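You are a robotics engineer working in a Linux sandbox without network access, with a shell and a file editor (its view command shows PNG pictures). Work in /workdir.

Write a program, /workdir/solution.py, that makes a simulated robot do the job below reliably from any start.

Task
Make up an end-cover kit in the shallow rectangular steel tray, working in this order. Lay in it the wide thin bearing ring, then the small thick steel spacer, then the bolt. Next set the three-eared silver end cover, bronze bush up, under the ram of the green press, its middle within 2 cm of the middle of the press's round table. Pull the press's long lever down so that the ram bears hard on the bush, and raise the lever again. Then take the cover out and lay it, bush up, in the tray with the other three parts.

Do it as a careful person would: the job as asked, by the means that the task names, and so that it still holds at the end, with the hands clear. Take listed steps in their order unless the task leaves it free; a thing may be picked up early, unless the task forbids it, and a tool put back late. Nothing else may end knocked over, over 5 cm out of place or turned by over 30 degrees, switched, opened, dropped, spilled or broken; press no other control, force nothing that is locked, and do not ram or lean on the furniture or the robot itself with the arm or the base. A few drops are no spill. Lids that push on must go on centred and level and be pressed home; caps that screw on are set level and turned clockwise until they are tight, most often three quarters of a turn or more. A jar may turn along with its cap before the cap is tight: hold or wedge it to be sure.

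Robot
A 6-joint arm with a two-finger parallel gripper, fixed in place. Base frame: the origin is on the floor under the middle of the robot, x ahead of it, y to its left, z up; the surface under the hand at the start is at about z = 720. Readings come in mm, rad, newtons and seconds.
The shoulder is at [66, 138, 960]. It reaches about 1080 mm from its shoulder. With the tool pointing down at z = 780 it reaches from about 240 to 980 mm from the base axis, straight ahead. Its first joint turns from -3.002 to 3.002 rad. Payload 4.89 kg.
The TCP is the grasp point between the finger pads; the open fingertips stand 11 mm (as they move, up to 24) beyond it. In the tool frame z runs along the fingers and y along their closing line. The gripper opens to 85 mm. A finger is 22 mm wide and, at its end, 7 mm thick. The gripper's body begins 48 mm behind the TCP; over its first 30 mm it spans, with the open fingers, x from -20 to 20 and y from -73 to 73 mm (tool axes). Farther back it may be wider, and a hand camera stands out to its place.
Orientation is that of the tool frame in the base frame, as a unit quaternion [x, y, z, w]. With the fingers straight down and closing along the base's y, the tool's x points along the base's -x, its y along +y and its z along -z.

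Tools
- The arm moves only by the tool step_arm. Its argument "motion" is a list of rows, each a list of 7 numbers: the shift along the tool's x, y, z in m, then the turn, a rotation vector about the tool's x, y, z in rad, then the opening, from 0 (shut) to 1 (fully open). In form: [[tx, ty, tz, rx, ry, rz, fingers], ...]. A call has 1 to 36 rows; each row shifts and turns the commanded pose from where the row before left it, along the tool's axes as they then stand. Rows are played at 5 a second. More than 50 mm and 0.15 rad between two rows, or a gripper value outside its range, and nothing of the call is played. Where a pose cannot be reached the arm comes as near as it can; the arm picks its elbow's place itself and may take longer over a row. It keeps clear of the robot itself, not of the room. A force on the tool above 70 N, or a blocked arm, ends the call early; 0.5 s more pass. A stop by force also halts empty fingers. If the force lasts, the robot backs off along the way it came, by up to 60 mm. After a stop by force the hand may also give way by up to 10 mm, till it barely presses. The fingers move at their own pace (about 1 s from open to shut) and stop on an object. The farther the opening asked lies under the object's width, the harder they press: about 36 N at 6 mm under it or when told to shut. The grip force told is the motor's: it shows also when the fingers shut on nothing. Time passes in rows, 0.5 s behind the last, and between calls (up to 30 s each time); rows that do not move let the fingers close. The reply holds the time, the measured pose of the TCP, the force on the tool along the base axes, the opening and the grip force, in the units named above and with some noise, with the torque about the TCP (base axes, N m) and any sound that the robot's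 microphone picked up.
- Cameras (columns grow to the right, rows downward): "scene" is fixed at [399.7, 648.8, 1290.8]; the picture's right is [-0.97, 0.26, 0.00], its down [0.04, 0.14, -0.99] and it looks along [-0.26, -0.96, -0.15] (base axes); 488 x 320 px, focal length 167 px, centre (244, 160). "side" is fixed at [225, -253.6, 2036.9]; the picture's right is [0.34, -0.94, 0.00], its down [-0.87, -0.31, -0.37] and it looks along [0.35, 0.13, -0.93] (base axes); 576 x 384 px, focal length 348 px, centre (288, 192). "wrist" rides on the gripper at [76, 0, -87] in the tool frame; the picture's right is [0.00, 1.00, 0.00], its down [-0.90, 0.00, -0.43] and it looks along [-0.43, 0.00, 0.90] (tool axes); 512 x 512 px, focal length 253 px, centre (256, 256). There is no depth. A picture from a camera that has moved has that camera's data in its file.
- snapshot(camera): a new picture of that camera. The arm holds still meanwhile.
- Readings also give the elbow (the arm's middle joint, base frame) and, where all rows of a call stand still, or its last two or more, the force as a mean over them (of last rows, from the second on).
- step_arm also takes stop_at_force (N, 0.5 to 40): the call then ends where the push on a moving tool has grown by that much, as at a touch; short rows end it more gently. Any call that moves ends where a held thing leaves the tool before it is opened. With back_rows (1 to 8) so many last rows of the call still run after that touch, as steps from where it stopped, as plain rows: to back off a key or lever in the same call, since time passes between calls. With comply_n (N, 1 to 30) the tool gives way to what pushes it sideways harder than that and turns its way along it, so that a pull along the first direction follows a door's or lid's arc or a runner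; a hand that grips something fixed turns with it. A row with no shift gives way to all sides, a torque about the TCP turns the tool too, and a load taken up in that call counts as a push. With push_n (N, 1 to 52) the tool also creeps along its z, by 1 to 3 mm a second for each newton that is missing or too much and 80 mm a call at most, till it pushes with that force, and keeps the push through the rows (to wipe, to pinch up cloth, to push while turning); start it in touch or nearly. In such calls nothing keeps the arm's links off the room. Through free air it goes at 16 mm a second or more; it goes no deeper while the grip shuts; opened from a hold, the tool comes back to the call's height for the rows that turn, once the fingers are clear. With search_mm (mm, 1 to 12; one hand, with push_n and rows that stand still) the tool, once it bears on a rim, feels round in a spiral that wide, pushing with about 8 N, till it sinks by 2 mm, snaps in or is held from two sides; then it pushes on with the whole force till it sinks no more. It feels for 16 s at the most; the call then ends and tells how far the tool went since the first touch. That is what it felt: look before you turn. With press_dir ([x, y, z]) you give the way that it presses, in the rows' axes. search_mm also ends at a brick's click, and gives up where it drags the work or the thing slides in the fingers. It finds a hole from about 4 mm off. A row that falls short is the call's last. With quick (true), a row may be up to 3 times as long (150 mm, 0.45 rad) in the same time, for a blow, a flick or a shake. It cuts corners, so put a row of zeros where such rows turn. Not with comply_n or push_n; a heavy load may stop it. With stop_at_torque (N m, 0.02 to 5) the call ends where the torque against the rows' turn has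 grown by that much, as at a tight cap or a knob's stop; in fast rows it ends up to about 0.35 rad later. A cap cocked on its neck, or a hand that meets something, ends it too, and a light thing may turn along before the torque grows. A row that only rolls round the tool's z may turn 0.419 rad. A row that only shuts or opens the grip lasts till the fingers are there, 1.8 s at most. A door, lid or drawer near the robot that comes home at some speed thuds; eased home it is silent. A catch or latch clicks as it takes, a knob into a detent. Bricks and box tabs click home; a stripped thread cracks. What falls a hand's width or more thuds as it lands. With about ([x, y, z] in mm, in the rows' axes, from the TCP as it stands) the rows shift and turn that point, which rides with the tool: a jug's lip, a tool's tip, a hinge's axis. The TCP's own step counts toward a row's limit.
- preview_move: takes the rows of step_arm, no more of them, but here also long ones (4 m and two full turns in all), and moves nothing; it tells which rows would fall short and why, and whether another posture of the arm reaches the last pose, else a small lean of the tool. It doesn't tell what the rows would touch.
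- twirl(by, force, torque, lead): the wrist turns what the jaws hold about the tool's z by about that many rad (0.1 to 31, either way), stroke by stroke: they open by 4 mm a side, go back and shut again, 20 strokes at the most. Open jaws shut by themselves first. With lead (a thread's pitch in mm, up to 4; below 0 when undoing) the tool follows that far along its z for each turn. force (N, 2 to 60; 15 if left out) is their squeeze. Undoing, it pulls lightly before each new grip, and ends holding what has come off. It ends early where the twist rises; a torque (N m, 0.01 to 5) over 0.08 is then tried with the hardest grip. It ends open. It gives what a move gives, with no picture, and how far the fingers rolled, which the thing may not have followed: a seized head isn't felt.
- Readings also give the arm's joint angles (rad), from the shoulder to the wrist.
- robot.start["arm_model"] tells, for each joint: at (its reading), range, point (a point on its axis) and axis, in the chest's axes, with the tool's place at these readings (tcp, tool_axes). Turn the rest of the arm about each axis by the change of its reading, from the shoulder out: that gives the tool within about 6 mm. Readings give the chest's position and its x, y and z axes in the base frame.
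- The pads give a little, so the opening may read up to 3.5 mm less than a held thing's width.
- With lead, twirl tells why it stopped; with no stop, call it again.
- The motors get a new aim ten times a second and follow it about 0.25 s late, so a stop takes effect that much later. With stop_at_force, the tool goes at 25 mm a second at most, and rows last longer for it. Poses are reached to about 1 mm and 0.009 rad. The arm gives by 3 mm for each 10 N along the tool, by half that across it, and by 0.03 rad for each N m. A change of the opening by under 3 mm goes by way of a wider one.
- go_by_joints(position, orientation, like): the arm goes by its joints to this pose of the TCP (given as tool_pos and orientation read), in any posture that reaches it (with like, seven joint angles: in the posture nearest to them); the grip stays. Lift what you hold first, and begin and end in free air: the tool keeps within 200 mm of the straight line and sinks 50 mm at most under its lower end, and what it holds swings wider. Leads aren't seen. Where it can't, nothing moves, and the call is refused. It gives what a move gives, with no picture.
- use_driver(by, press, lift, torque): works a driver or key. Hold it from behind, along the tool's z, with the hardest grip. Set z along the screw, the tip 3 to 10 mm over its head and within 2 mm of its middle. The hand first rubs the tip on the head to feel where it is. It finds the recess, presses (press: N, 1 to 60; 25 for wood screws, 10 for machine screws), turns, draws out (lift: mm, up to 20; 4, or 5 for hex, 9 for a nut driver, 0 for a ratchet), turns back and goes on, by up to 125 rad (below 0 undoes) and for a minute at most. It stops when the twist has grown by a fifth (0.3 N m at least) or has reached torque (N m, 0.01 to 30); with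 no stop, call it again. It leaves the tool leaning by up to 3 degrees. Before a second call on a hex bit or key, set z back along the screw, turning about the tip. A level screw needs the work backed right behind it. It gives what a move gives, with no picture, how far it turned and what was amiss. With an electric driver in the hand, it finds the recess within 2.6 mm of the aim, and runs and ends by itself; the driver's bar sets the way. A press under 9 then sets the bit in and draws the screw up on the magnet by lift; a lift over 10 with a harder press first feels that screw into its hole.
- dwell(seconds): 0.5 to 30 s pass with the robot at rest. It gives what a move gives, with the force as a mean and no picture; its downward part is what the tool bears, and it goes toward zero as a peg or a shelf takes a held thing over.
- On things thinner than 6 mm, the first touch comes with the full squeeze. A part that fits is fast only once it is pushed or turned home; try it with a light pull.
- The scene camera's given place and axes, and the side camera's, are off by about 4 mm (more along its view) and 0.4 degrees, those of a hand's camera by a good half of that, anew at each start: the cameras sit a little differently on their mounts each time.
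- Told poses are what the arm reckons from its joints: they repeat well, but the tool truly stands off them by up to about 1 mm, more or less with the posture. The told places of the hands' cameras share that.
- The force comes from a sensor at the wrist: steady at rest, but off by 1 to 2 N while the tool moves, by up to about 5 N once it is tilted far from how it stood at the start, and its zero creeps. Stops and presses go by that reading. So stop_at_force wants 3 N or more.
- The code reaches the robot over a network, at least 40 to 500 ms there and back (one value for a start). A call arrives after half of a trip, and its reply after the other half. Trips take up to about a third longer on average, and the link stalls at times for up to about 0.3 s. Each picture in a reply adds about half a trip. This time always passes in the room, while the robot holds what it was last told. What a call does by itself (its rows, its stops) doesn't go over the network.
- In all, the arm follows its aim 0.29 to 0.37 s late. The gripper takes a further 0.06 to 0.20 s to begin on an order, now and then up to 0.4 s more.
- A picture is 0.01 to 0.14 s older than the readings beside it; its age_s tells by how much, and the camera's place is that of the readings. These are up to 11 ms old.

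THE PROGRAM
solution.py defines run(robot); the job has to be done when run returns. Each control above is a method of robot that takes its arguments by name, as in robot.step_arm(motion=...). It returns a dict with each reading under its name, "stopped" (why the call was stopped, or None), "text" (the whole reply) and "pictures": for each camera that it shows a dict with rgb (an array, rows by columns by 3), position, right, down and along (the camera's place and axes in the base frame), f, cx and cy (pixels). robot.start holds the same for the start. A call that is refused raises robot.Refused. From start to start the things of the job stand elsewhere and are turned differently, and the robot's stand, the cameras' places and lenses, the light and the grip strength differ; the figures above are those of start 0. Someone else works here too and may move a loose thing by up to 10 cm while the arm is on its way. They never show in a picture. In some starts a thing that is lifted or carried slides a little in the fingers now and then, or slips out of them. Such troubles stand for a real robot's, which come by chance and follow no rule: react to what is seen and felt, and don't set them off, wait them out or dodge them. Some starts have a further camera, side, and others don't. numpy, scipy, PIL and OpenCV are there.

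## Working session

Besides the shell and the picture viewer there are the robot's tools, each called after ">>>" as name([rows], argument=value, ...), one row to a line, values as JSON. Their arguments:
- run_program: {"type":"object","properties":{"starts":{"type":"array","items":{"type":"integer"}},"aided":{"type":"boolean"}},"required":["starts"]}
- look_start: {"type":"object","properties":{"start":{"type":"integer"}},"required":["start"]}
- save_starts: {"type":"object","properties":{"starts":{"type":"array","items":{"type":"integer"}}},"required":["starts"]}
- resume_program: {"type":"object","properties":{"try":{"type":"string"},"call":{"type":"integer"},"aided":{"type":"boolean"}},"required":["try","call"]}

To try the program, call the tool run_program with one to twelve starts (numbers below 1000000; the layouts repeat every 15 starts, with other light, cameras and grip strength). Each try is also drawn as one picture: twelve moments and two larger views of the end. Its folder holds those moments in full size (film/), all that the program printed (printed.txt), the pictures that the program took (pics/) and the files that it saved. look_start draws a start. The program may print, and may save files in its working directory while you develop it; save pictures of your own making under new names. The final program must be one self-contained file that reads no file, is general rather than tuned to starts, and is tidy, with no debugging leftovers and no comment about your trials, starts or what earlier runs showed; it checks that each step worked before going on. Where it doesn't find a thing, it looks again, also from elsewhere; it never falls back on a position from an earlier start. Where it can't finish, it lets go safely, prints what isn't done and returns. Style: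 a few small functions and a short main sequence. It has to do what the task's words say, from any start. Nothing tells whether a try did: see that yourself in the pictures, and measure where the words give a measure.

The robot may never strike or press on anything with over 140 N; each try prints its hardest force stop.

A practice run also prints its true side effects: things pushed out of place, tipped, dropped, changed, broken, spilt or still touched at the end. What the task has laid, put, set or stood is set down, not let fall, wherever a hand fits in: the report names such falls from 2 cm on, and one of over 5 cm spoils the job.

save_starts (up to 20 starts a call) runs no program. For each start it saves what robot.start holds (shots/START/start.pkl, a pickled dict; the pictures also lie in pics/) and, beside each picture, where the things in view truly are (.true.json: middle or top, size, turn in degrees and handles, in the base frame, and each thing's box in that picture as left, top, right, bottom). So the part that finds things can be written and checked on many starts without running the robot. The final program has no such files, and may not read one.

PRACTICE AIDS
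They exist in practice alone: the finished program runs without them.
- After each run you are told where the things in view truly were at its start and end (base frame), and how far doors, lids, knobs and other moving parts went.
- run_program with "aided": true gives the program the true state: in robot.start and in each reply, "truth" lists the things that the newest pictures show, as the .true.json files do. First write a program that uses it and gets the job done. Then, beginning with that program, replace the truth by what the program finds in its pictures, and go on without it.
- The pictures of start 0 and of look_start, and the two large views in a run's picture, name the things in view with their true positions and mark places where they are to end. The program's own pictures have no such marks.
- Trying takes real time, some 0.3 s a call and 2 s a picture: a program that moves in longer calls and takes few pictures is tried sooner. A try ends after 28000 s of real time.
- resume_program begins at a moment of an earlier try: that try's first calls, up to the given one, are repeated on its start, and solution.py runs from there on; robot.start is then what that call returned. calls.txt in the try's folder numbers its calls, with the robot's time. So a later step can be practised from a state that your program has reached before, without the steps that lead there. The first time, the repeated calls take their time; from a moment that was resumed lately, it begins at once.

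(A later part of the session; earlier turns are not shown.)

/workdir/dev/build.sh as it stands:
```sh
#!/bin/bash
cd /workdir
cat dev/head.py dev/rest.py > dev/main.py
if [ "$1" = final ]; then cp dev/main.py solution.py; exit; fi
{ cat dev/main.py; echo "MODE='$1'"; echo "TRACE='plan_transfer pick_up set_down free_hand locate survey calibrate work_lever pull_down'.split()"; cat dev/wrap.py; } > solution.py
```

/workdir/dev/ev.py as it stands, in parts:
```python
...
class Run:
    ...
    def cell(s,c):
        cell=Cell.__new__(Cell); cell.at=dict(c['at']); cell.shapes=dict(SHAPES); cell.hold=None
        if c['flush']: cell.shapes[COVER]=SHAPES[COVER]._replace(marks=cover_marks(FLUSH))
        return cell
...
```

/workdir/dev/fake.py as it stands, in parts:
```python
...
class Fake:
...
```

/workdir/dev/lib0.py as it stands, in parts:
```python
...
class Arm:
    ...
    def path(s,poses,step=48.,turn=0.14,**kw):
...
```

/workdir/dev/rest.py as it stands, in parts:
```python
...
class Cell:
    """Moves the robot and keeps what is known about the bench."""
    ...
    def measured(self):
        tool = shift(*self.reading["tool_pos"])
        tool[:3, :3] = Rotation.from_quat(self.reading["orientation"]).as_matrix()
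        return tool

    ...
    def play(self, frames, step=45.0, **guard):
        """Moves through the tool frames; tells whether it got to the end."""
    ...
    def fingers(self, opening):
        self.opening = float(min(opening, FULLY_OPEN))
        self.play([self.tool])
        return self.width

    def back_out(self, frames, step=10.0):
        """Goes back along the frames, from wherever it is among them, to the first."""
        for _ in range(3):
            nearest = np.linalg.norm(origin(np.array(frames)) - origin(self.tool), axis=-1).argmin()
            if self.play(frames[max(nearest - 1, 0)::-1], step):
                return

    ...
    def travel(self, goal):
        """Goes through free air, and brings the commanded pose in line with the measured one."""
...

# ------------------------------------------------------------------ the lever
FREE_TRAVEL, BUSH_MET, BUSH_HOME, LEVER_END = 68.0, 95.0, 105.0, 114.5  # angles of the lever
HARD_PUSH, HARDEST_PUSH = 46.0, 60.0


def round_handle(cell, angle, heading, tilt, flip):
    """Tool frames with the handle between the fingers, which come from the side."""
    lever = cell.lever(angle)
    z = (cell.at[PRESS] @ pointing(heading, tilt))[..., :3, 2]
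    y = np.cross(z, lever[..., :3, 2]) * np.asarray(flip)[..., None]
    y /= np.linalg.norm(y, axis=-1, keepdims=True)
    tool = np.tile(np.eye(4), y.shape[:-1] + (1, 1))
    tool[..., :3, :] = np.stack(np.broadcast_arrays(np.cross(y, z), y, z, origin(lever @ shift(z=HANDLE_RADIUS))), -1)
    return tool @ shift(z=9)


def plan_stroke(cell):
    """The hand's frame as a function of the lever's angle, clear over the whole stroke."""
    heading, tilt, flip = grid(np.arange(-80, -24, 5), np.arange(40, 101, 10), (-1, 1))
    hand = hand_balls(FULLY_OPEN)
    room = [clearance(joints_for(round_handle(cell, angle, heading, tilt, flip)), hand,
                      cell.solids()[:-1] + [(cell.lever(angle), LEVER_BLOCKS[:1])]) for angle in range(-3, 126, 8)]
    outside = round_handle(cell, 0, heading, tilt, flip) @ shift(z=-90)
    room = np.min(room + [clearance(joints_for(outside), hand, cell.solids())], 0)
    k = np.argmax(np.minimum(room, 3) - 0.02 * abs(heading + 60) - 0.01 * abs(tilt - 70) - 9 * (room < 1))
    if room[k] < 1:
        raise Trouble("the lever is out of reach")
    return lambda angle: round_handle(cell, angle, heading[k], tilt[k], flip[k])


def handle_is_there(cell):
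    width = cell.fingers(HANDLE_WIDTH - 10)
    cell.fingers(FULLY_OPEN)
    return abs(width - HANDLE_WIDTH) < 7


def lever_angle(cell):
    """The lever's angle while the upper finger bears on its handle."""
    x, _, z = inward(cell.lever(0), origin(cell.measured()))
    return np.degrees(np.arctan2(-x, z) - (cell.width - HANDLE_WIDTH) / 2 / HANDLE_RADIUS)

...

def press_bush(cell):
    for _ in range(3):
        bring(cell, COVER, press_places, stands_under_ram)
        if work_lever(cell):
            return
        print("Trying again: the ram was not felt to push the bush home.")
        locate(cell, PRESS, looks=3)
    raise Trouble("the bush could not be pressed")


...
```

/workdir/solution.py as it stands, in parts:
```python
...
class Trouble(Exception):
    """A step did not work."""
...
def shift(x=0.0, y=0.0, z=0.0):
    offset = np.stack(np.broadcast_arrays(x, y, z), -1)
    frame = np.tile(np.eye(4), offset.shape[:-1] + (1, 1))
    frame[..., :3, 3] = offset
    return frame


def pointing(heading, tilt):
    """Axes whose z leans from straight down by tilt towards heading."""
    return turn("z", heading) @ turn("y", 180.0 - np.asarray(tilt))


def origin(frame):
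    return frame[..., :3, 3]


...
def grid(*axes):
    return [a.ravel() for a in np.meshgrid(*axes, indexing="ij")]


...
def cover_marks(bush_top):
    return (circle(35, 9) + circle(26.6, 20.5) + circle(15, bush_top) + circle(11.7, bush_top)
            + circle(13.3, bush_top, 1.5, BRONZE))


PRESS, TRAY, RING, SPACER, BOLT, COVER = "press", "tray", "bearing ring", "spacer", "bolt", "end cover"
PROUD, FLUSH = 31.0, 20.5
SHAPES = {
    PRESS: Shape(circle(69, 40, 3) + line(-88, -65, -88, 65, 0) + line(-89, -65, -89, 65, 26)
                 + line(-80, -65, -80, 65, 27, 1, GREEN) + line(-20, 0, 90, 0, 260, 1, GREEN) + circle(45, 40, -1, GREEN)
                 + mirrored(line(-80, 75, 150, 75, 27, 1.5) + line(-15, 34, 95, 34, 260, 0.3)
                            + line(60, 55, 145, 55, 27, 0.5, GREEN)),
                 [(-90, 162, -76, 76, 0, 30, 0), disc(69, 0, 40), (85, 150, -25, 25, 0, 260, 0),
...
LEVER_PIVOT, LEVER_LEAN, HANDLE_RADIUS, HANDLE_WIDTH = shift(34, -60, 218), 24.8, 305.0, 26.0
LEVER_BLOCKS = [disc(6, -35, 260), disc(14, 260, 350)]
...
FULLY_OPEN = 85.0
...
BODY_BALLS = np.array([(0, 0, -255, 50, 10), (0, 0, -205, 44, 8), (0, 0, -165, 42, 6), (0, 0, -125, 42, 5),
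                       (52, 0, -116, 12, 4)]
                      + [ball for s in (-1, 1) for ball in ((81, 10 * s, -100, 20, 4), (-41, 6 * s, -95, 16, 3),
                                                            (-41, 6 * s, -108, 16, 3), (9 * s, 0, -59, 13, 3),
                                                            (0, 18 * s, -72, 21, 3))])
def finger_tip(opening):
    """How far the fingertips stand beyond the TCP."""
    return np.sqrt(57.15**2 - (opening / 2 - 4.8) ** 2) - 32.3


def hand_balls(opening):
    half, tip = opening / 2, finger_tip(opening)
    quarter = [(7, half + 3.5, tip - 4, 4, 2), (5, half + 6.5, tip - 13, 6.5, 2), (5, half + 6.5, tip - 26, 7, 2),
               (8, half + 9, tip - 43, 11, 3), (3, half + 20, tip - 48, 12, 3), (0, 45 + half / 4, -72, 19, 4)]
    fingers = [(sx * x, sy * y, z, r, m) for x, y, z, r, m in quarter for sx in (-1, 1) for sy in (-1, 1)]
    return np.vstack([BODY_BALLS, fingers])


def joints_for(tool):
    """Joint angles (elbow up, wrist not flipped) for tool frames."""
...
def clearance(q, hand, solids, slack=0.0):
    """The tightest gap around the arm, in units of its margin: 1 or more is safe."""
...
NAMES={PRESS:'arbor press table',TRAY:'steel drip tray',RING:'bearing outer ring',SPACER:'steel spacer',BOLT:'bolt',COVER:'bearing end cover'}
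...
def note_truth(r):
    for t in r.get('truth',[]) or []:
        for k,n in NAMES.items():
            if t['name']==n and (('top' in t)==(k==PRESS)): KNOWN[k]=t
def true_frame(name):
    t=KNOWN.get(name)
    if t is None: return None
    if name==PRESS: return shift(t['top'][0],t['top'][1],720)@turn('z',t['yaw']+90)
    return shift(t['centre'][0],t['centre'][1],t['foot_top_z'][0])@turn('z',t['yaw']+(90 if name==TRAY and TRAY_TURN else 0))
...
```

>>> run_program(starts=[0,2,8,10,11,12], aided=true)

```text
start 0: the program ran to its end; ended at 504 s after 200 calls; force stops 0; side effects: none; picture: runs/008_start0/film.png
truly, at the start (base frame, mm): bearing outer ring middle [568.0, 16.0, 728.0], turned -10.0 degrees; steel drip tray middle [914.0, -59.0, 732.0], turned 87.0 degrees; steel spacer middle [418.0, -261.0, 729.0], turned 6.0 degrees; bolt middle [271.0, -168.0, 729.0], turned 171.0 degrees; bearing end cover middle [433.0, 67.0, 730.0], turned 98.0 degrees; arbor press table top [730.0, -250.0, 760.0], turned -90.0 degrees; press lever middle [833.0, -309.0, 1086.0], turned to -0.0 degrees (shut 0.0, open 118.0); steel drip tray top [914.0, -59.0, 723.0], turned 87.0 degrees
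truly, at the end (base frame, mm): bearing outer ring middle [866.0, -25.0, 732.0], turned -73.0 degrees; steel drip tray middle [914.0, -59.0, 732.0], turned 87.0 degrees; steel spacer middle [868.0, -93.0, 733.0], turned 19.0 degrees; bolt middle [969.0, -14.0, 733.0], turned -5.0 degrees; bearing end cover middle [948.0, -81.0, 734.0], turned 141.0 degrees; arbor press table top [730.0, -250.0, 760.0], turned -90.0 degrees; press lever middle [833.0, -309.0, 1086.0], turned to -0.0 degrees (shut 0.0, open 118.0); steel drip tray top [914.0, -59.0, 723.0], turned 87.0 degrees; bronze bush middle [948.0, -81.0, 734.0], slid to 10.7 (shut 0.0, open 11.0); red degreaser wick tin middle [843.0, 120.0, 744.0], turned -90.0 degrees; press ram middle [730.0, -250.0, 926.0], slid to 0.0 (shut 0.0, open 45.0); gauge lifting lever middle [645.0, 76.0, 858.0], turned to -0.0 degrees (shut 0.0, open 60.0); gauge plunger middle [640.0, 120.0, 801.0], slid to -0.0 (shut 0.0, open 37.0); red swing brake lever middle [1288.0, 236.0, 776.0], turned to 0.0 degrees (shut 0.0, open 90.0)
truly, parts that move: press lever turns from 0 (shut) to 118 (open) degrees: -0 at the start, -0 to 109.5 on the way, -0 at the end; press ram slides from 0 (shut) to 45 (open) mm: 0 at the start, 0 to 38.2 on the way, 0 at the end; heater switch turns from 0 (shut) to 90 (open) degrees: 0 at the start, 0 to 0 on the way, 0 at the end; gauge lifting lever turns from 0 (shut) to 60 (open) degrees: -0 at the start, -0 to -0 on the way, -0 at the end; bronze bush slides from 0 (shut) to 11 (open) mm: 0 at the start, 0 to 10.7 on the way, 10.7 at the end; gauge plunger slides from 0 (shut) to 37 (open) mm: -0 at the start, -0 to -0 on the way, -0 at the end; safety gear drawer slides from 0 (shut) to 360 (open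) mm: 0 at the start, 0 to 0 on the way, 0 at the end; gauge power key slides from 0 (shut) to 2 (open) mm: -0 at the start, -0 to -0 on the way, -0 at the end
The kit is made up.

start 2: the program ran to its end; ended at 348 s after 148 calls; force stops 0; side effects: none; picture: runs/008_start2/film.png
truly, at the start (base frame, mm): bearing outer ring middle [623.0, -275.0, 728.0], turned -47.0 degrees; steel drip tray middle [911.0, -150.0, 732.0], turned -98.0 degrees; steel spacer middle [571.0, -494.0, 729.0], turned -112.0 degrees; bolt middle [530.0, -31.0, 729.0], turned 1.0 degrees; bearing end cover middle [510.0, -142.0, 730.0], turned -96.0 degrees; arbor press table top [780.0, -350.0, 760.0], turned -90.0 degrees; press lever middle [883.0, -409.0, 1086.0], turned to -0.0 degrees (shut 0.0, open 118.0); steel drip tray top [911.0, -150.0, 723.0], turned -98.0 degrees
truly, at the end (base frame, mm): bearing outer ring middle [865.0, -114.0, 732.0], turned -54.0 degrees; steel drip tray middle [911.0, -150.0, 732.0], turned -98.0 degrees; steel spacer middle [859.0, -180.0, 733.0], turned -105.0 degrees; bolt middle [947.0, -105.0, 733.0], turned 6.0 degrees; bearing end cover middle [775.0, -348.0, 770.0], turned -71.0 degrees; arbor press table top [780.0, -350.0, 760.0], turned -90.0 degrees; press lever middle [883.0, -409.0, 1086.0], turned to -0.0 degrees (shut 0.0, open 118.0); steel drip tray top [911.0, -150.0, 723.0], turned -98.0 degrees; press ram middle [780.0, -350.0, 926.0], slid to 0.0 (shut 0.0, open 45.0)
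truly, parts that move: press lever turns from 0 (shut) to 118 (open) degrees: -0 at the start, -0 to -0 on the way, -0 at the end; press ram slides from 0 (shut) to 45 (open) mm: 0 at the start, 0 to 0 on the way, 0 at the end; heater switch turns from 0 (shut) to 90 (open) degrees: 0 at the start, 0 to 0 on the way, 0 at the end; safety gear drawer slides from 0 (shut) to 360 (open) mm: 0 at the start, 0 to 0 on the way, 0 at the end; gauge lifting lever turns from 0 (shut) to 60 (open) degrees: -0 at the start, -0 to -0 on the way, -0 at the end; bronze bush slides from 0 (shut) to 11 (open) mm: 0 at the start, 0 to 0 on the way, 0 at the end; gauge plunger slides from 0 (shut) to 37 (open) mm: -0 at the start, -0 to -0 on the way, -0 at the end; black clamp lever turns from 0 (shut) to 90 (open) degrees: 0 at the start, 0 to 0 on the way, 0 at the end
Stopped, as the lever did not come up with the hand. Not done: press the cover's bush and raise the lever; lay the cover in the tray; see that the kit is complete.

start 8: the program ran to its end; ended at 376 s after 148 calls; force stops 0; side effects: none; picture: runs/008_start8/film.png
truly, at the start (base frame, mm): bearing outer ring middle [492.0, -439.0, 728.0], turned 54.0 degrees; steel drip tray middle [962.0, -246.0, 732.0], turned 48.0 degrees; steel spacer middle [377.0, -326.0, 729.0], turned 163.0 degrees; bolt middle [606.0, -278.0, 729.0], turned -125.0 degrees; bearing end cover middle [473.0, -119.0, 730.0], turned 1.0 degrees; arbor press table top [780.0, -450.0, 760.0], turned -90.0 degrees; press lever middle [883.0, -509.0, 1086.0], turned to -0.0 degrees (shut 0.0, open 118.0); steel drip tray top [962.0, -246.0, 723.0], turned 48.0 degrees
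truly, at the end (base frame, mm): bearing outer ring middle [904.0, -236.0, 732.0], turned 117.0 degrees; steel drip tray middle [962.0, -246.0, 732.0], turned 48.0 degrees; steel spacer middle [945.0, -181.0, 733.0], turned 136.0 degrees; bolt middle [973.0, -320.0, 733.0], turned 153.0 degrees; bearing end cover middle [777.0, -448.0, 770.0], turned 46.0 degrees; arbor press table top [780.0, -450.0, 760.0], turned -90.0 degrees; press lever middle [883.0, -509.0, 1086.0], turned to -0.0 degrees (shut 0.0, open 118.0); steel drip tray top [962.0, -246.0, 723.0], turned 48.0 degrees; press ram middle [780.0, -450.0, 926.0], slid to -0.0 (shut 0.0, open 45.0)
truly, parts that move: press lever turns from 0 (shut) to 118 (open) degrees: -0 at the start, -0 to -0 on the way, -0 at the end; press ram slides from 0 (shut) to 45 (open) mm: 0 at the start, 0 to 0 on the way, -0 at the end; heater switch turns from 0 (shut) to 90 (open) degrees: 0 at the start, 0 to 0 on the way, 0 at the end; safety gear drawer slides from 0 (shut) to 360 (open) mm: 0 at the start, 0 to 0 on the way, 0 at the end; gauge lifting lever turns from 0 (shut) to 60 (open) degrees: -0 at the start, -0 to -0 on the way, -0 at the end; gauge plunger slides from 0 (shut) to 37 (open) mm: -0 at the start, -0 to -0 on the way, -0 at the end; bronze bush slides from 0 (shut) to 11 (open) mm: 0 at the start, 0 to 0 on the way, 0 at the end; black clamp lever turns from 0 (shut) to 90 (open) degrees: 0 at the start, 0 to 0 on the way, 0 at the end
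Stopped, as the lever did not come up with the hand. Not done: press the cover's bush and raise the lever; lay the cover in the tray; see that the kit is complete.

start 10: the program ran to its end; ended at 472 s after 182 calls; force stops 0; side effects: none; picture: runs/008_start10/film.png
truly, at the start (base frame, mm): bearing outer ring middle [483.0, -43.0, 728.0], turned -174.0 degrees; steel drip tray middle [880.0, -186.0, 732.0], turned -58.0 degrees; steel spacer middle [625.0, -246.0, 729.0], turned -119.0 degrees; bolt middle [432.0, -239.0, 729.0], turned 71.0 degrees; bearing end cover middle [531.0, -174.0, 730.0], turned -98.0 degrees; arbor press table top [730.0, -400.0, 760.0], turned -90.0 degrees; press lever middle [833.0, -459.0, 1086.0], turned to -0.0 degrees (shut 0.0, open 118.0); steel drip tray top [880.0, -186.0, 723.0], turned -58.0 degrees
truly, at the end (base frame, mm): bearing outer ring middle [942.0, -185.0, 732.0], turned -157.0 degrees; steel drip tray middle [880.0, -186.0, 732.0], turned -58.0 degrees; steel spacer middle [899.0, -130.0, 733.0], turned -161.0 degrees; bolt middle [843.0, -154.0, 733.0], turned -165.0 degrees; bearing end cover middle [856.0, -225.0, 734.0], turned -52.0 degrees; arbor press table top [730.0, -400.0, 760.0], turned -90.0 degrees; press lever middle [833.0, -459.0, 1086.0], turned to -0.0 degrees (shut 0.0, open 118.0); steel drip tray top [880.0, -186.0, 723.0], turned -58.0 degrees; bronze bush middle [856.0, -225.0, 734.0], slid to 10.7 (shut 0.0, open 11.0); gauge lifting lever middle [645.0, -74.0, 858.0], turned to -0.0 degrees (shut 0.0, open 60.0); red degreaser wick tin middle [900.0, 26.0, 744.0], turned -90.0 degrees; gauge plunger middle [640.0, -30.0, 801.0], slid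 to -0.0 (shut 0.0, open 37.0); press ram middle [730.0, -400.0, 926.0], slid to 0.0 (shut 0.0, open 45.0)
truly, parts that move: press lever turns from 0 (shut) to 118 (open) degrees: -0 at the start, -0 to 109.5 on the way, -0 at the end; press ram slides from 0 (shut) to 45 (open) mm: 0 at the start, 0 to 38.2 on the way, 0 at the end; heater switch turns from 0 (shut) to 90 (open) degrees: 0 at the start, 0 to 0 on the way, 0 at the end; gauge lifting lever turns from 0 (shut) to 60 (open) degrees: -0 at the start, -0 to -0 on the way, -0 at the end; bronze bush slides from 0 (shut) to 11 (open) mm: 0 at the start, 0 to 10.7 on the way, 10.7 at the end; gauge plunger slides from 0 (shut) to 37 (open) mm: -0 at the start, -0 to -0 on the way, -0 at the end; black clamp lever turns from 0 (shut) to 90 (open) degrees: 0 at the start, 0 to 0 on the way, 0 at the end; bolts drawer slides from 0 (shut) to 360 (open) mm: 0 at the start, 0 to 0 on the way, 0 at the end
The kit is made up.

start 11: the program ran to its end; ended at 316 s after 129 calls; force stops 1, the hardest at 75 N; side effects: none; picture: runs/008_start11/film.png
truly, at the start (base frame, mm): bearing outer ring middle [523.0, -120.0, 728.0], turned -49.0 degrees; steel drip tray middle [523.0, 345.0, 732.0], turned 135.0 degrees; steel spacer middle [554.0, 65.0, 729.0], turned 151.0 degrees; bolt middle [282.0, 250.0, 729.0], turned 163.0 degrees; bearing end cover middle [469.0, 130.0, 730.0], turned 41.0 degrees; arbor press table top [693.0, 269.0, 760.0], turned -45.0 degrees; press lever middle [807.0, 300.0, 1086.0], turned to -0.0 degrees (shut 0.0, open 118.0); steel drip tray top [523.0, 345.0, 723.0], turned 135.0 degrees
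truly, at the end (base frame, mm): bearing outer ring middle [508.0, 288.0, 732.0], turned -19.0 degrees; steel drip tray middle [523.0, 345.0, 732.0], turned 135.0 degrees; steel spacer middle [456.0, 332.0, 733.0], turned 166.0 degrees; bearing end cover middle [692.0, 267.0, 770.0], turned 94.0 degrees; arbor press table top [693.0, 269.0, 760.0], turned -45.0 degrees; press lever middle [807.0, 300.0, 1086.0], turned to -0.0 degrees (shut 0.0, open 118.0); steel drip tray top [523.0, 345.0, 723.0], turned 135.0 degrees; press ram middle [693.0, 269.0, 926.0], slid to 0.0 (shut 0.0, open 45.0)
truly, parts that move: press lever turns from 0 (shut) to 118 (open) degrees: -0 at the start, -0 to 45.6 on the way, -0 at the end; press ram slides from 0 (shut) to 45 (open) mm: 0 at the start, 0 to 15.9 on the way, 0 at the end; heater switch turns from 0 (shut) to 90 (open) degrees: 0 at the start, 0 to 0 on the way, 0 at the end; bronze bush slides from 0 (shut) to 11 (open) mm: 0 at the start, 0 to 0 on the way, 0 at the end; gauge lifting lever turns from 0 (shut) to 60 (open) degrees: -0 at the start, -0 to -0 on the way, -0 at the end; safety gear drawer slides from 0 (shut) to 360 (open) mm: 0 at the start, 0 to 0 on the way, 0 at the end; gauge plunger slides from 0 (shut) to 37 (open) mm: -0 at the start, -0 to -0 on the way, -0 at the end; bolts drawer slides from 0 (shut) to 360 (open) mm: 0 at the start, 0 to 0 on the way, 0 at the end
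Stopped, as the lever did not come up with the hand. Not done: press the cover's bush and raise the lever; lay the cover in the tray; see that the kit is complete.

start 12: the program ran to its end; ended at 366 s after 147 calls; force stops 0; side effects: none; picture: runs/008_start12/film.png
truly, at the start (base frame, mm): bearing outer ring middle [429.0, -73.0, 728.0], turned -133.0 degrees; steel drip tray middle [886.0, -123.0, 732.0], turned -109.0 degrees; steel spacer middle [409.0, -329.0, 729.0], turned 124.0 degrees; bolt middle [527.0, -263.0, 729.0], turned 86.0 degrees; bearing end cover middle [460.0, 152.0, 730.0], turned 1.0 degrees; arbor press table top [730.0, -300.0, 760.0], turned -90.0 degrees; press lever middle [833.0, -359.0, 1086.0], turned to -0.0 degrees (shut 0.0, open 118.0); steel drip tray top [886.0, -123.0, 723.0], turned -109.0 degrees
truly, at the end (base frame, mm): bearing outer ring middle [850.0, -77.0, 732.0], turned -78.0 degrees; steel drip tray middle [886.0, -123.0, 732.0], turned -109.0 degrees; steel spacer middle [832.0, -144.0, 733.0], turned 121.0 degrees; bolt middle [930.0, -83.0, 733.0], turned 176.0 degrees; bearing end cover middle [728.0, -299.0, 770.0], turned -132.0 degrees; arbor press table top [730.0, -300.0, 760.0], turned -90.0 degrees; press lever middle [833.0, -359.0, 1086.0], turned to -0.0 degrees (shut 0.0, open 118.0); steel drip tray top [886.0, -123.0, 723.0], turned -109.0 degrees; press ram middle [730.0, -300.0, 926.0], slid to 0.0 (shut 0.0, open 45.0)
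truly, parts that move: press lever turns from 0 (shut) to 118 (open) degrees: -0 at the start, -0 to -0 on the way, -0 at the end; press ram slides from 0 (shut) to 45 (open) mm: 0 at the start, 0 to 0 on the way, 0 at the end; heater switch turns from 0 (shut) to 90 (open) degrees: 0 at the start, 0 to 0 on the way, 0 at the end; safety gear drawer slides from 0 (shut) to 360 (open) mm: 0 at the start, 0 to 0 on the way, 0 at the end; gauge lifting lever turns from 0 (shut) to 60 (open) degrees: -0 at the start, -0 to -0 on the way, -0 at the end; gauge plunger slides from 0 (shut) to 37 (open) mm: -0 at the start, -0 to -0 on the way, -0 at the end; bronze bush slides from 0 (shut) to 11 (open) mm: 0 at the start, 0 to 0 on the way, 0 at the end; gauge power key slides from 0 (shut) to 2 (open) mm: -0 at the start, -0 to -0 on the way, -0 at the end
Stopped, as the lever did not come up with the hand. Not done: press the cover's bush and raise the lever; lay the cover in the tray; see that the kit is complete.
```

```bash
cd /workdir; for s in 2 8 11 12; do echo == $s; grep -n "work_lever" -A25 runs/008_start$s/log.txt | cut -c1-330; done; grep -n "work_lever" -A40 runs/008_start0/log.txt | cut -c1-200
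```

```text
== 2
157:> work_lever
158-  t=278.7 p=[642.7, -299.1, 982.7] e=[-0.1  0.6  1. ] F=[-0.5, -0.6, 0.0] w=85.1 g=0.1
159-  t=282.4 p=[897.6, -345.5, 1243.5] e=[-0.6  1.   0.9] F=[1.1, 1.4, 1.0] w=85.1 g=0.0
160-  t=286.9 p=[946.9, -416.4, 1212.0] e=[ 0.2 -0.6  0.2] F=[0.4, 1.1, 1.4] w=85.1 g=0.1
161-  t=288.9 p=[946.8, -416.5, 1212.0] e=[ 0.1 -0.7  0.2] F=[-0.5, 0.2, 2.0] w=27.4 g=25.0
162-  t=290.6 p=[946.9, -416.2, 1211.8] e=[ 0.2 -0.4  0. ] F=[0.0, 0.6, 1.3] w=85.1 g=0.1
163-> pull_down
164-  t=296.1 p=[611.0, -416.9, 1157.2] e=[ 1.  -1.1 -0.1] F=[0.8, 0.7, 1.7] w=85.1 g=0.1
165-  t=297.6 p=[599.3, -416.6, 1146.3] e=[ 0.7 -0.8  0.3] F=[1.1, 1.3, 1.4] w=85.1 g=0.0
166-  t=299.1 p=[588.9, -416.5, 1134.6] e=[ 1.  -0.7  0.4] F=[0.5, 1.0, 1.4] w=85.1 g=0.2
167-  t=300.6 p=[578.3, -416.6, 1121.0] e=[ 0.5 -0.8 -0.9] F=[0.8, 0.6, 1.7] w=85.1 g=0.1
168-  t=302.1 p=[569.0, -416.5, 1108.7] e=[ 0.7 -0.7 -0.3] F=[0.9, 1.1, 1.6] w=85.1 g=0.1
169-  t=303.7 p=[560.3, -416.8, 1094.9] e=[ 0.7 -1.  -0.7] F=[1.0, 1.1, 1.8] w=85.1 g=0.1
170-  t=305.2 p=[552.4, -416.9, 1081.7] e=[ 0.9 -1.1 -0.2] F=[0.8, 0.8, 1.2] w=85.1 g=0.0
171-  t=306.7 p=[545.2, -416.4, 1066.7] e=[ 1.  -0.6 -1. ] F=[0.6, 0.7, 1.5] w=85.1 g=0.0
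172-  t=308.2 p=[538.4, -416.9, 1052.5] e=[ 0.8 -1.1 -0.6] F=[0.7, 0.9, 1.6] w=85.1 g=0.0
173-  t=309.7 p=[533.0, -417.0, 1037.6] e=[ 1.2 -1.2 -0.6] F=[0.2, 1.1, 1.9] w=85.1 g=0.0
174-  t=311.2 p=[527.4, -417.4, 1022.6] e=[ 0.6 -1.6 -0.5] F=[0.6, 1.1, 1.9] w=85.1 g=0.0
175-  t=312.7 p=[523.1, -417.1, 1006.8] e=[ 0.5 -1.3 -0.9] F=[0.9, 0.6, 1.4] w=85.1 g=0.0
176-  t=314.2 p=[520.1, -416.8, 991.5] e=[ 0.9 -1.  -0.6] F=[0.7, 0.7, 1.8] w=85.1 g=0.0
177-  t=315.8 p=[517.1, -417.5, 975.5] e=[ 0.5 -1.7 -0.8] F=[0.4, 0.9, 1.7] w=85.1 g=0.1
178-  t=317.2 p=[516.0, -416.7, 959.9] e=[ 1.1 -0.9 -0.5] F=[0.5, 1.2, 1.5] w=85.1 g=0.2
179-  t=318.8 p=[514.3, -416.7, 943.6] e=[ 0.4 -0.9 -0.9] F=[0.5, 0.7, 2.2] w=85.1 g=0.1
180-  t=320.3 p=[514.1, -416.6, 928.2] e=[ 0.3 -0.8 -0.3] F=[0.5, 1.0, 1.4] w=85.1 g=0.2
181-  t=321.9 p=[515.3, -417.2, 912.3] e=[ 0.7 -1.4 -0.3] F=[0.3, 1.2, 1.5] w=85.1 g=0.1
182-  t=323.4 p=[517.4, -417.3, 896.2] e=[ 1.2 -1.5 -0.5] F=[0.3, 0.8, 1.5] w=85.1 g=0.1
--
191:!  work_lever the lever did not come up with the hand
== 8
157:> work_lever
158-  t=302.2 p=[641.1, -399.1, 982.1] e=[-0.3  0.5  0.4] F=[2.1, -1.4, 0.0] w=85.0 g=0.0
159-  t=306.1 p=[883.6, -451.5, 1229.7] e=[-0.5  0.8  0.8] F=[5.1, -4.8, 1.3] w=85.0 g=0.0
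160-  t=310.6 p=[946.6, -513.6, 1214.8] e=[-0.1  1.4  1.5] F=[5.5, -5.2, 1.4] w=85.0 g=0.0
161-  t=312.6 p=[946.0, -514.5, 1215.1] e=[-0.7  0.5  1.8] F=[3.6, -7.2, 1.6] w=27.3 g=30.3
162-  t=314.6 p=[946.4, -513.4, 1214.6] e=[-0.3  1.6  1.3] F=[5.9, -5.5, 1.4] w=85.0 g=0.0
163-> pull_down
164-  t=320.2 p=[610.3, -514.9, 1159.8] e=[0.3 0.1 1. ] F=[5.9, -5.3, 1.3] w=85.0 g=0.0
165-  t=321.9 p=[598.6, -515.7, 1148.1] e=[-0.1 -0.7  0.6] F=[5.1, -5.5, 1.7] w=85.0 g=0.1
166-  t=323.5 p=[588.1, -514.6, 1136.9] e=[0.2 0.4 1.2] F=[6.0, -5.2, 1.5] w=85.0 g=0.1
167-  t=325.2 p=[578.1, -515.3, 1124.2] e=[ 0.3 -0.3  0.8] F=[5.6, -4.7, 2.4] w=85.0 g=0.1
168-  t=326.9 p=[568.1, -515.2, 1111.6] e=[-0.3 -0.2  1.1] F=[5.7, -5.4, 1.7] w=85.0 g=0.0
169-  t=328.5 p=[560.4, -515.8, 1097.6] e=[ 0.8 -0.8  0.4] F=[5.2, -5.2, 1.8] w=85.0 g=0.0
170-  t=330.2 p=[552.3, -515.6, 1083.6] e=[ 0.8 -0.6  0.2] F=[5.5, -4.9, 1.6] w=85.0 g=0.0
171-  t=331.9 p=[544.3, -515.1, 1069.6] e=[ 0.1 -0.1  0.4] F=[5.7, -5.3, 1.3] w=85.0 g=0.0
172-  t=333.6 p=[538.4, -515.4, 1055.0] e=[ 0.8 -0.4  0.4] F=[5.7, -5.4, 2.2] w=85.0 g=0.1
173-  t=335.2 p=[532.0, -515.1, 1040.5] e=[ 0.2 -0.1  0.7] F=[5.4, -5.5, 1.8] w=85.0 g=0.1
174-  t=336.9 p=[526.7, -515.1, 1025.4] e=[-0.1 -0.1  0.8] F=[5.3, -5.2, 1.5] w=85.0 g=0.1
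175-  t=338.5 p=[522.7, -514.7, 1010.0] e=[0.1 0.3 0.8] F=[5.8, -5.2, 1.3] w=85.0 g=0.0
176-  t=340.2 p=[519.5, -515.6, 994.3] e=[ 0.3 -0.6  0.7] F=[5.3, -5.2, 1.6] w=85.0 g=0.0
177-  t=341.8 p=[516.5, -514.9, 978.4] e=[-0.1  0.1  0.6] F=[5.6, -4.9, 1.7] w=85.0 g=0.0
178-  t=343.5 p=[514.6, -515.1, 962.6] e=[-0.3 -0.1  0.6] F=[5.7, -5.1, 1.6] w=85.0 g=0.1
179-  t=345.2 p=[513.9, -514.9, 946.4] e=[-0.1  0.1  0.4] F=[6.0, -4.9, 1.6] w=85.0 g=0.1
180-  t=346.9 p=[513.8, -514.7, 930.5] e=[-0.1  0.3  0.5] F=[5.7, -4.7, 1.9] w=85.0 g=0.0
181-  t=348.5 p=[514.6, -514.8, 914.5] e=[-0.   0.2  0.4] F=[5.2, -4.9, 1.8] w=85.0 g=0.1
182-  t=350.2 p=[516.6, -515.2, 898.4] e=[ 0.4 -0.2  0.2] F=[5.6, -4.6, 1.3] w=85.0 g=0.1
--
191:!  work_lever the lever did not come up with the hand
== 11
157:> work_lever
158-  t=279.1 p=[556.1, 217.9, 982.0] e=[ 0.  -0.3  0.3] F=[0.0, -0.8, 1.0] w=85.2 g=0.1
159-  t=283.0 p=[789.0, 357.4, 1267.2] e=[-0.4  0.2  0.3] F=[-1.1, -1.0, 2.6] w=85.2 g=0.0
160-  t=287.4 p=[855.4, 340.3, 1209.6] e=[-0.7  0.8  0.5] F=[-1.3, -0.4, 2.2] w=85.2 g=0.1
161-  t=289.3 p=[855.3, 340.1, 1209.7] e=[-0.8  0.6  0.6] F=[-1.8, -1.8, 2.9] w=27.2 g=32.7
162-  t=291.0 p=[855.3, 340.3, 1209.6] e=[-0.8  0.8  0.5] F=[-1.4, -0.7, 2.6] w=85.2 g=0.2
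163-> pull_down
164-  t=296.2 p=[640.1, 163.2, 1202.7] e=[21.6 62.3 48.1] F=[-2.9, 4.6, 3.6] w=85.2 g=0.3 stopped in row 21: the force on the tool passed its limit at 75 N (the readings are from after the stop); the commanded pose is now the measured one
165-  t=297.9 p=[681.0, 163.4, 1211.5] e=[ 0.4  0.2 -0.8] F=[-1.3, -0.4, 2.6] w=85.2 g=0.0
166-  t=299.6 p=[681.1, 163.5, 1211.5] e=[ 0.5  0.3 -0.8] F=[-1.2, -0.4, 2.5] w=34.4 g=0.2
167-  t=303.6 p=[847.5, 329.1, 1215.0] e=[-1.7 -3.5  1.6] F=[-14.1, -7.3, 4.7] w=40.8 g=0.0
168-  t=304.7 p=[847.0, 330.4, 1216.0] e=[-19.2 -19.3  14. ] F=[-7.4, -0.4, 4.3] w=41.6 g=0.7 stopped in row 2: the force on the tool changed by as much as was asked; the commanded pose now lies on the row's line, as far along as the tool got
169-  t=306.4 p=[848.4, 332.2, 1215.9] e=[-7.7 -7.3  6.8] F=[-38.2, -21.2, 9.3] w=40.4 g=0.0
170-  t=312.1 p=[847.6, 335.0, 1216.0] e=[-8.5 -4.5  6.9] F=[-38.6, -16.9, 8.8] w=35.2 g=9.2
171-  t=314.5 p=[847.8, 335.1, 1215.8] e=[-8.3 -4.4  6.7] F=[-0.7, -0.8, 2.4] w=85.2 g=0.1
172-  t=316.2 p=[792.2, 356.3, 1264.7] e=[ 2.8 -0.9 -2.2] F=[-0.6, 0.1, 2.4] w=85.2 g=0.0
173:!  work_lever the lever did not come up with the hand
== 12
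157:> work_lever
158-  t=296.3 p=[592.0, -250.7, 982.6] e=[-0.3 -0.3  0.9] F=[0.0, -0.9, -0.8] w=85.2 g=0.1
159-  t=300.5 p=[860.2, -306.9, 1267.2] e=[-0.1 -1.3  0.3] F=[0.1, -2.3, 0.1] w=85.2 g=0.0
160-  t=304.9 p=[895.9, -364.9, 1209.4] e=[1.  0.4 0.3] F=[0.3, -1.9, 0.1] w=85.2 g=0.0
161-  t=306.9 p=[895.5, -365.4, 1209.0] e=[ 0.6 -0.1 -0.1] F=[-2.1, -4.0, 0.5] w=27.1 g=25.6
162-  t=308.9 p=[895.8, -364.6, 1208.6] e=[ 0.9  0.7 -0.5] F=[0.1, -2.4, 0.5] w=84.7 g=0.0
163-> pull_down
164-  t=314.5 p=[560.0, -366.1, 1154.6] e=[ 1.9 -0.3  0. ] F=[0.4, -2.8, 0.2] w=84.7 g=0.1
165-  t=316.1 p=[547.9, -365.8, 1142.5] e=[ 1.1  0.  -0.8] F=[0.2, -2.5, -0.4] w=84.7 g=0.1
166-  t=317.6 p=[537.0, -365.9, 1131.0] e=[ 0.9 -0.1 -0.5] F=[0.9, -1.8, 0.7] w=84.7 g=0.0
167-  t=319.2 p=[527.1, -365.6, 1118.4] e=[ 1.2  0.2 -0.8] F=[0.0, -2.4, 0.1] w=84.7 g=0.1
168-  t=320.8 p=[517.7, -365.7, 1105.7] e=[ 1.2  0.2 -0.6] F=[0.3, -2.0, 0.6] w=84.7 g=0.0
169-  t=322.4 p=[509.1, -365.9, 1092.2] e=[ 1.4 -0.  -0.7] F=[0.1, -2.1, 0.8] w=84.7 g=0.1
170-  t=324.0 p=[500.9, -365.7, 1078.3] e=[ 1.2  0.2 -0.8] F=[0.4, -2.2, 0.9] w=84.7 g=0.1
171-  t=325.6 p=[494.0, -365.8, 1064.3] e=[ 1.7  0.1 -0.7] F=[-0.2, -2.3, 0.7] w=84.7 g=0.0
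172-  t=327.2 p=[487.0, -366.0, 1049.8] e=[ 1.2 -0.1 -0.6] F=[0.5, -2.3, 1.2] w=84.7 g=0.0
173-  t=328.8 p=[481.5, -365.3, 1034.9] e=[ 1.5  0.6 -0.6] F=[0.3, -2.7, 0.7] w=84.7 g=0.1
174-  t=330.4 p=[476.6, -365.5, 1019.4] e=[ 1.6  0.4 -1. ] F=[0.3, -2.3, 0.8] w=84.7 g=0.1
175-  t=331.9 p=[472.2, -365.4, 1004.3] e=[ 1.5  0.5 -0.7] F=[0.4, -2.2, 1.4] w=84.7 g=0.0
176-  t=333.5 p=[468.6, -366.0, 988.5] e=[ 1.3 -0.1 -0.9] F=[0.2, -2.1, 0.3] w=84.7 g=0.0
177-  t=335.1 p=[466.3, -365.7, 972.7] e=[ 1.5  0.2 -0.9] F=[0.3, -2.8, 0.8] w=84.7 g=0.1
178-  t=336.7 p=[464.6, -365.4, 956.5] e=[ 1.6  0.5 -1.2] F=[0.1, -2.8, 0.9] w=84.7 g=0.1
179-  t=338.3 p=[463.5, -365.5, 941.2] e=[ 1.4  0.5 -0.6] F=[-0.4, -1.9, 0.4] w=84.7 g=0.1
180-  t=339.9 p=[464.1, -365.5, 924.5] e=[ 2.1  0.5 -1.3] F=[-0.1, -2.7, 0.6] w=84.7 g=0.0
181-  t=341.5 p=[463.9, -365.5, 908.6] e=[ 1.1  0.4 -1.3] F=[-0.1, -1.3, 0.7] w=84.7 g=0.0
182-  t=342.9 p=[464.0, -365.5, 930.7] e=[ 2.1  0.5 -1. ] F=[0.6, -2.5, 0.5] w=84.7 g=0.1
--
190:!  work_lever the lever did not come up with the hand
157:> work_lever
158-  t=309.9 p=[593.0, -198.7, 982.5] e=[-0.1 -0.1 -0.1] F=[-1.1, 0.0, -1.0] w=84.8 g=0.0
159-  t=314.0 p=[860.3, -255.0, 1265.7] e=[ 0.6  0.3 -1.2] F=[-0.2, 0.5, -1.2] w=84.8 g=0.0
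160-  t=318.5 p=[893.9, -316.4, 1208.6] e=[-0.4 -1.5 -0.5] F=[-0.7, 0.7, -0.9] w=84.8 g=0.0
161-  t=320.8 p=[894.3, -315.5, 1208.3] e=[ 0.  -0.6 -0.8] F=[2.0, 1.9, -0.9] w=27.2 g=35.7
162-  t=322.6 p=[894.1, -315.8, 1208.3] e=[-0.2 -0.9 -0.8] F=[-0.7, 0.4, -1.5] w=84.8 g=0.1
163-> pull_down
164-  t=328.3 p=[557.4, -309.8, 1157.5] e=[-0.2  5.7  2.9] F=[-2.2, 22.1, 2.0] w=85.6 g=2.2
165-  t=330.0 p=[546.0, -314.6, 1145.4] e=[-0.2  0.9  2.1] F=[0.8, 4.8, 1.2] w=85.2 g=1.0
166-  t=331.6 p=[534.8, -314.9, 1133.3] e=[-0.7  0.6  1.8] F=[0.6, 4.1, 0.2] w=85.2 g=0.9
167-  t=333.4 p=[524.6, -314.9, 1121.1] e=[-0.8  0.6  1.9] F=[1.0, 5.5, 0.0] w=85.2 g=1.1
168-  t=335.0 p=[514.9, -314.9, 1109.2] e=[-1.   0.6  2.9] F=[-2.8, 11.5, 3.2] w=85.2 g=0.6
169-  t=336.8 p=[507.5, -314.6, 1098.0] e=[0.4 1.  5.1] F=[6.7, 5.1, 8.5] w=86.0 g=2.9
170-  t=338.4 p=[501.9, -314.2, 1089.3] e=[ 2.8  1.4 10.2] F=[17.1, 3.9, 21.1] w=86.4 g=3.9
171-  t=339.9 p=[495.8, -313.8, 1079.7] e=[ 1.9  1.8 10.4] F=[15.2, 6.9, 22.3] w=86.4 g=3.7
172-  t=341.4 p=[490.9, -313.2, 1070.3] e=[ 1.8  2.4 11.1] F=[13.4, 7.7, 22.9] w=86.4 g=2.8
173-  t=342.8 p=[486.3, -313.3, 1060.8] e=[ 1.7  2.3 11.9] F=[11.9, 8.1, 23.5] w=86.4 g=3.0
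174-  t=344.3 p=[481.4, -313.1, 1050.9] e=[ 1.   2.5 12.6] F=[12.0, 10.3, 24.3] w=86.4 g=3.8
175-  t=345.8 p=[477.1, -313.3, 1041.1] e=[ 0.4  2.3 13.3] F=[8.1, 9.2, 25.9] w=86.4 g=3.2
176-  t=347.3 p=[473.1, -313.1, 1030.6] e=[-0.4  2.5 13.3] F=[7.4, 10.9, 26.2] w=86.4 g=3.6
177-  t=348.8 p=[469.6, -313.1, 1020.8] e=[-1.   2.5 14. ] F=[4.6, 9.4, 27.8] w=86.4 g=3.2
178-  t=350.2 p=[466.4, -313.1, 1010.2] e=[-1.8  2.5 13.8] F=[1.3, 9.4, 28.6] w=86.4 g=3.8
179-  t=351.7 p=[463.6, -312.9, 1000.4] e=[-2.6  2.7 14.3] F=[-1.1, 10.7, 28.8] w=86.4 g=3.4
180-  t=353.1 p=[461.0, -313.2, 990.0] e=[-3.5  2.4 14.4] F=[-3.2, 10.7, 29.8] w=86.4 g=2.9
181-  t=354.6 p=[459.0, -313.4, 979.2] e=[-4.2  2.2 13.7] F=[-5.3, 10.2, 29.9] w=86.4 g=2.9
182-  t=356.1 p=[457.4, -313.4, 969.1] e=[-4.8  2.2 13.7] F=[-8.2, 9.4, 29.8] w=86.4 g=4.1
183-  t=357.6 p=[455.9, -313.6, 959.2] e=[-5.7  2.  14. ] F=[-10.1, 9.6, 30.6] w=86.4 g=3.3
184-  t=358.8 p=[455.3, -313.8, 949.5] e=[-6.1  1.8 14.1] F=[-12.0, 10.8, 30.1] w=86.4 g=3.1
185-  t=360.1 p=[454.8, -313.6, 939.8] e=[-6.6  2.  14.2] F=[-14.7, 9.6, 30.5] w=86.4 g=3.5
186-  t=361.4 p=[454.5, -313.7, 935.6] e=[-7.3  1.9 19.5] F=[-15.0, 8.4, 44.9] w=86.4 g=3.1
187-  t=362.5 p=[454.4, -314.1, 935.3] e=[-7.6  1.5 22.6] F=[-13.5, 9.0, 51.9] w=86.4 g=3.3
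188-  t=364.4 p=[461.1, -315.1, 961.4] e=[-1.4  0.5  2.4] F=[1.4, 8.9, 0.3] w=85.2 g=1.2
189-  t=366.2 p=[460.9, -317.9, 961.1] e=[-1.6 -2.3  2.1] F=[-1.1, -3.9, 1.7] w=34.4 g=2.3
190-  t=374.3 p=[884.9, -315.0, 1211.3] e=[ 0.3 -0.1 -2.1] F=[1.6, 1.9, -2.7] w=34.4 g=0.8
191-  t=376.7 p=[898.9, -315.9, 1206.7] e=[-9.7 -1.   4.7] F=[-2.1, -0.4, -0.9] w=34.0 g=0.5 stopped in row 8: the force on the tool changed by as much as was asked; the commanded pose now lies on the
192-  t=377.8 p=[894.1, -314.4, 1208.2] e=[-0.2  0.5 -0.9] F=[-0.8, 1.0, -0.8] w=34.0 g=0.0
193-  t=379.2 p=[894.1, -314.6, 1208.4] e=[-0.2  0.3 -0.7] F=[-0.3, 0.4, -1.0] w=27.2 g=35.5
194-  t=381.1 p=[894.1, -314.6, 1208.5] e=[-0.2  0.3 -0.6] F=[-0.5, 0.8, -1.2] w=85.2 g=0.0
195-  t=383.0 p=[859.4, -255.6, 1266.7] e=[-0.3 -0.3 -0.2] F=[-1.0, 0.5, -1.2] w=85.2 g=0.1
196-> locate tray
197-  t=386.6 p=[898.3, -111.2, 971.1] e=[-1.8  0.2 -0.5] F=[-0.2, 0.0, 1.4] w=85.2 g=0.1
```

```bash
cd /workdir; export OMP_NUM_THREADS=1 OPENBLAS_NUM_THREADS=1; python3 - <<'E'
s=open('dev/rest.py').read()
a=s.index("# ------------------------------------------------------------------ the lever")
b=s.index("def press_bush")
new='''# ------------------------------------------------------------------ the lever
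FREE_TRAVEL, BUSH_MET, BUSH_HOME, LEVER_END = 68.0, 95.0, 105.0, 114.5  # angles of the lever
HARD_PUSH, HARDEST_PUSH = 46.0, 60.0
LOOSE_GRIP = HANDLE_WIDTH + 8


def round_handle(cell, angle, opening, heading, swing, tilt, flip):
    """Tool frames with the fingers round the handle from the side, the one that pulls close to it. The
    hand starts out turned by swing, for a longer reach."""
    lever = cell.lever(angle)
    z = (cell.at[PRESS] @ pointing(heading + swing * np.clip(1 - angle / FREE_TRAVEL, 0, 1), tilt))[..., :3, 2]
    y = np.cross(z, lever[..., :3, 2]) * np.asarray(flip)[..., None]
    y /= np.linalg.norm(y, axis=-1, keepdims=True)
    tool = np.tile(np.eye(4), y.shape[:-1] + (1, 1))
    tool[..., :3, :] = np.stack(np.broadcast_arrays(np.cross(y, z), y, z, origin(lever @ shift(z=HANDLE_RADIUS))), -1)
    return tool @ shift(0, flip * (opening - LOOSE_GRIP) / 2, 22 - finger_tip(opening))


def plan_stroke(cell):
    """The hand's frame as a function of the lever's angle and the opening: clear over the whole stroke,
    and with the pad as square to the load as can be."""
    ways = grid(np.arange(-80, -39, 5), (0, 15, 30), np.arange(40, 91, 10), (-1, 1))
    hand, solids = hand_balls(FULLY_OPEN), cell.solids()
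    room = [clearance(joints_for(round_handle(cell, 0, LOOSE_GRIP, *ways) @ shift(z=-90)), hand, solids)]
    for angle in range(-3, 126, 8):
        for opening in (LOOSE_GRIP, FULLY_OPEN)[:2 if angle > 0 else 1]:
            q = joints_for(round_handle(cell, angle, opening, *ways))
            room += [clearance(q, hand_balls(opening), solids[:-1] + [(cell.lever(angle), LEVER_BLOCKS[:1])]),
                     clearance(q, BODY_BALLS, [(cell.lever(angle), LEVER_BLOCKS)])]
    room = np.min(room, 0)
    square = abs(round_handle(cell, BUSH_HOME, FULLY_OPEN, *ways)[:, :3, 1] @ cell.lever(BUSH_HOME)[:3, 0])
    k = np.argmax(np.minimum(room, 2.5) + 8 * square - ways[1] / 100 - 9 * (room < 1))
    if room[k] < 1:
        raise Trouble("the lever is out of reach")
    print([w[k] for w in ways], room[k], square[k], (room >= 1).sum())  #DEV
    return lambda angle, opening=LOOSE_GRIP: round_handle(cell, angle, opening, *(way[k] for way in ways))


def handle_is_there(cell):
    width = cell.fingers(HANDLE_WIDTH - 10)
    cell.fingers(FULLY_OPEN)
    return abs(width - HANDLE_WIDTH) < 7


def pull_down(cell, hand_at):
    """Pulls until the ram bears hard; tells how far the lever went and whether it pressed the bush home.
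    The fingers stay against their open stop, where the handle cannot force them."""
    aim, angle, push, met = FREE_TRAVEL, 0.0, 0.0, False
    moving = cell.play(hand_at(np.linspace(0, aim, 25), FULLY_OPEN), 20)
    while moving and angle < LEVER_END and push < (HARD_PUSH if angle > BUSH_HOME else HARDEST_PUSH):
        aim += np.clip((HARD_PUSH + 8 - push) / 13, 0.5, 3.0)
        moving = cell.play([hand_at(aim, FULLY_OPEN)], 5)
        angle, push = lever_angle(cell, hand_at), cell.lever(aim)[:3, 0] @ cell.reading["force"]
        met |= push > 14 and angle < BUSH_MET
    if met and angle > BUSH_HOME:
        cell.shapes[COVER] = SHAPES[COVER]._replace(marks=cover_marks(FLUSH))
    return cell.shapes[COVER] is not SHAPES[COVER] and push >= HARD_PUSH and BUSH_HOME < angle < LEVER_END


def lever_angle(cell, hand_at):
    """The lever's angle while the open hand bears on its handle."""
    angles = np.arange(0, 125, 0.25)
    off = np.linalg.norm(origin(hand_at(angles, FULLY_OPEN)) - origin(cell.measured()), axis=-1)
    return angles[off.argmin()] - np.degrees((cell.width - FULLY_OPEN + LOOSE_GRIP - HANDLE_WIDTH) / 2 / HANDLE_RADIUS)


def raise_lever(cell, hand_at):
    cell.play([hand_at(lever_angle(cell, hand_at))], 10)
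    cell.fingers(LOOSE_GRIP)
    cell.back_out(hand_at(np.arange(2, 131, 3)), 20)
    cell.play(hand_at(np.arange(1.5, -3.5, -0.5)), 5, stop_at_force=6)
    cell.play([hand_at(0)], 10)
    if not handle_is_there(cell):
        raise Trouble("the lever did not come up with the hand")


def work_lever(cell):
    """One stroke down and up; tells whether it pressed the bush."""
    hand_at = plan_stroke(cell)
    cell.fingers(FULLY_OPEN)
    cell.travel(hand_at(0) @ shift(z=-90))
    try:
        if not (cell.play([hand_at(0)], 5, stop_at_force=8) and handle_is_there(cell)):
            return False
        pressed = pull_down(cell, hand_at)
        raise_lever(cell, hand_at)
        return pressed
    finally:
        cell.play([cell.tool @ shift(z=-90)], 20)


'''
s=s[:a]+new+s[b:]
open('dev/rest.py','w').write(s)
E
dev/build.sh truth; cat > dev/t5.py <<'E'
import sys,time; sys.path.insert(0,'dev'); sys.path.insert(0,'.')
import solution as S, fake, numpy as np
from solution import *
for n in range(15):
    f=fake.Fake(n); S.KNOWN.clear(); cell=Cell(f); S.note_truth(f.start)
    for k in NAMES: cell.at[k]=true_frame(k)
    cell.at[COVER]=cell.at[PRESS]@shift(z=40)
    for k in (RING,SPACER,BOLT): del cell.at[k]
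    t=time.time(); print(n,end=' ')
    try: plan_stroke(cell)
    except Trouble as e: print(e)
print(time.time()-t)
E
python3 dev/t5.py
```

```text
0 [np.int64(-60), np.int64(0), np.int64(70), np.int64(-1)] 2.5068634558853744 0.9535596801343994 64
1 [np.int64(-45), np.int64(0), np.int64(80), np.int64(-1)] 2.2987428831236345 0.9971608220679838 84
2 [np.int64(-45), np.int64(0), np.int64(80), np.int64(-1)] 2.2733994411530944 0.9971608220679838 70
3 [np.int64(-45), np.int64(0), np.int64(80), np.int64(-1)] 2.263748100280952 0.9971608220679838 39
4 [np.int64(-45), np.int64(0), np.int64(80), np.int64(-1)] 2.2733994411530944 0.9971608220679838 70
5 [np.int64(-45), np.int64(0), np.int64(80), np.int64(-1)] 2.2987428831236345 0.9971608220679838 84
6 [np.int64(-65), np.int64(0), np.int64(70), np.int64(-1)] 2.4356691547197515 0.9534245322820495 64
7 [np.int64(-45), np.int64(0), np.int64(80), np.int64(-1)] 2.3463927101175157 0.9971608220679838 66
8 [np.int64(-45), np.int64(0), np.int64(80), np.int64(-1)] 2.2870309172653265 0.9971608220679838 36
9 [np.int64(-55), np.int64(0), np.int64(70), np.int64(-1)] 2.6749881266043856 0.952794052483327 66
10 [np.int64(-45), np.int64(0), np.int64(80), np.int64(-1)] 2.2987428831236345 0.9971608220679838 84
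11 [np.int64(-70), np.int64(15), np.int64(70), np.int64(-1)] 2.760215884382707 0.9524999037637172 59
12 [np.int64(-65), np.int64(0), np.int64(70), np.int64(-1)] 2.4356691547197515 0.9534245322820495 64
13 [np.int64(-45), np.int64(0), np.int64(80), np.int64(-1)] 2.2733994411530944 0.9971608220679838 70
14 [np.int64(-60), np.int64(0), np.int64(70), np.int64(-1)] 2.712480163574219 0.9535596801343994 75
0.2750406265258789
```

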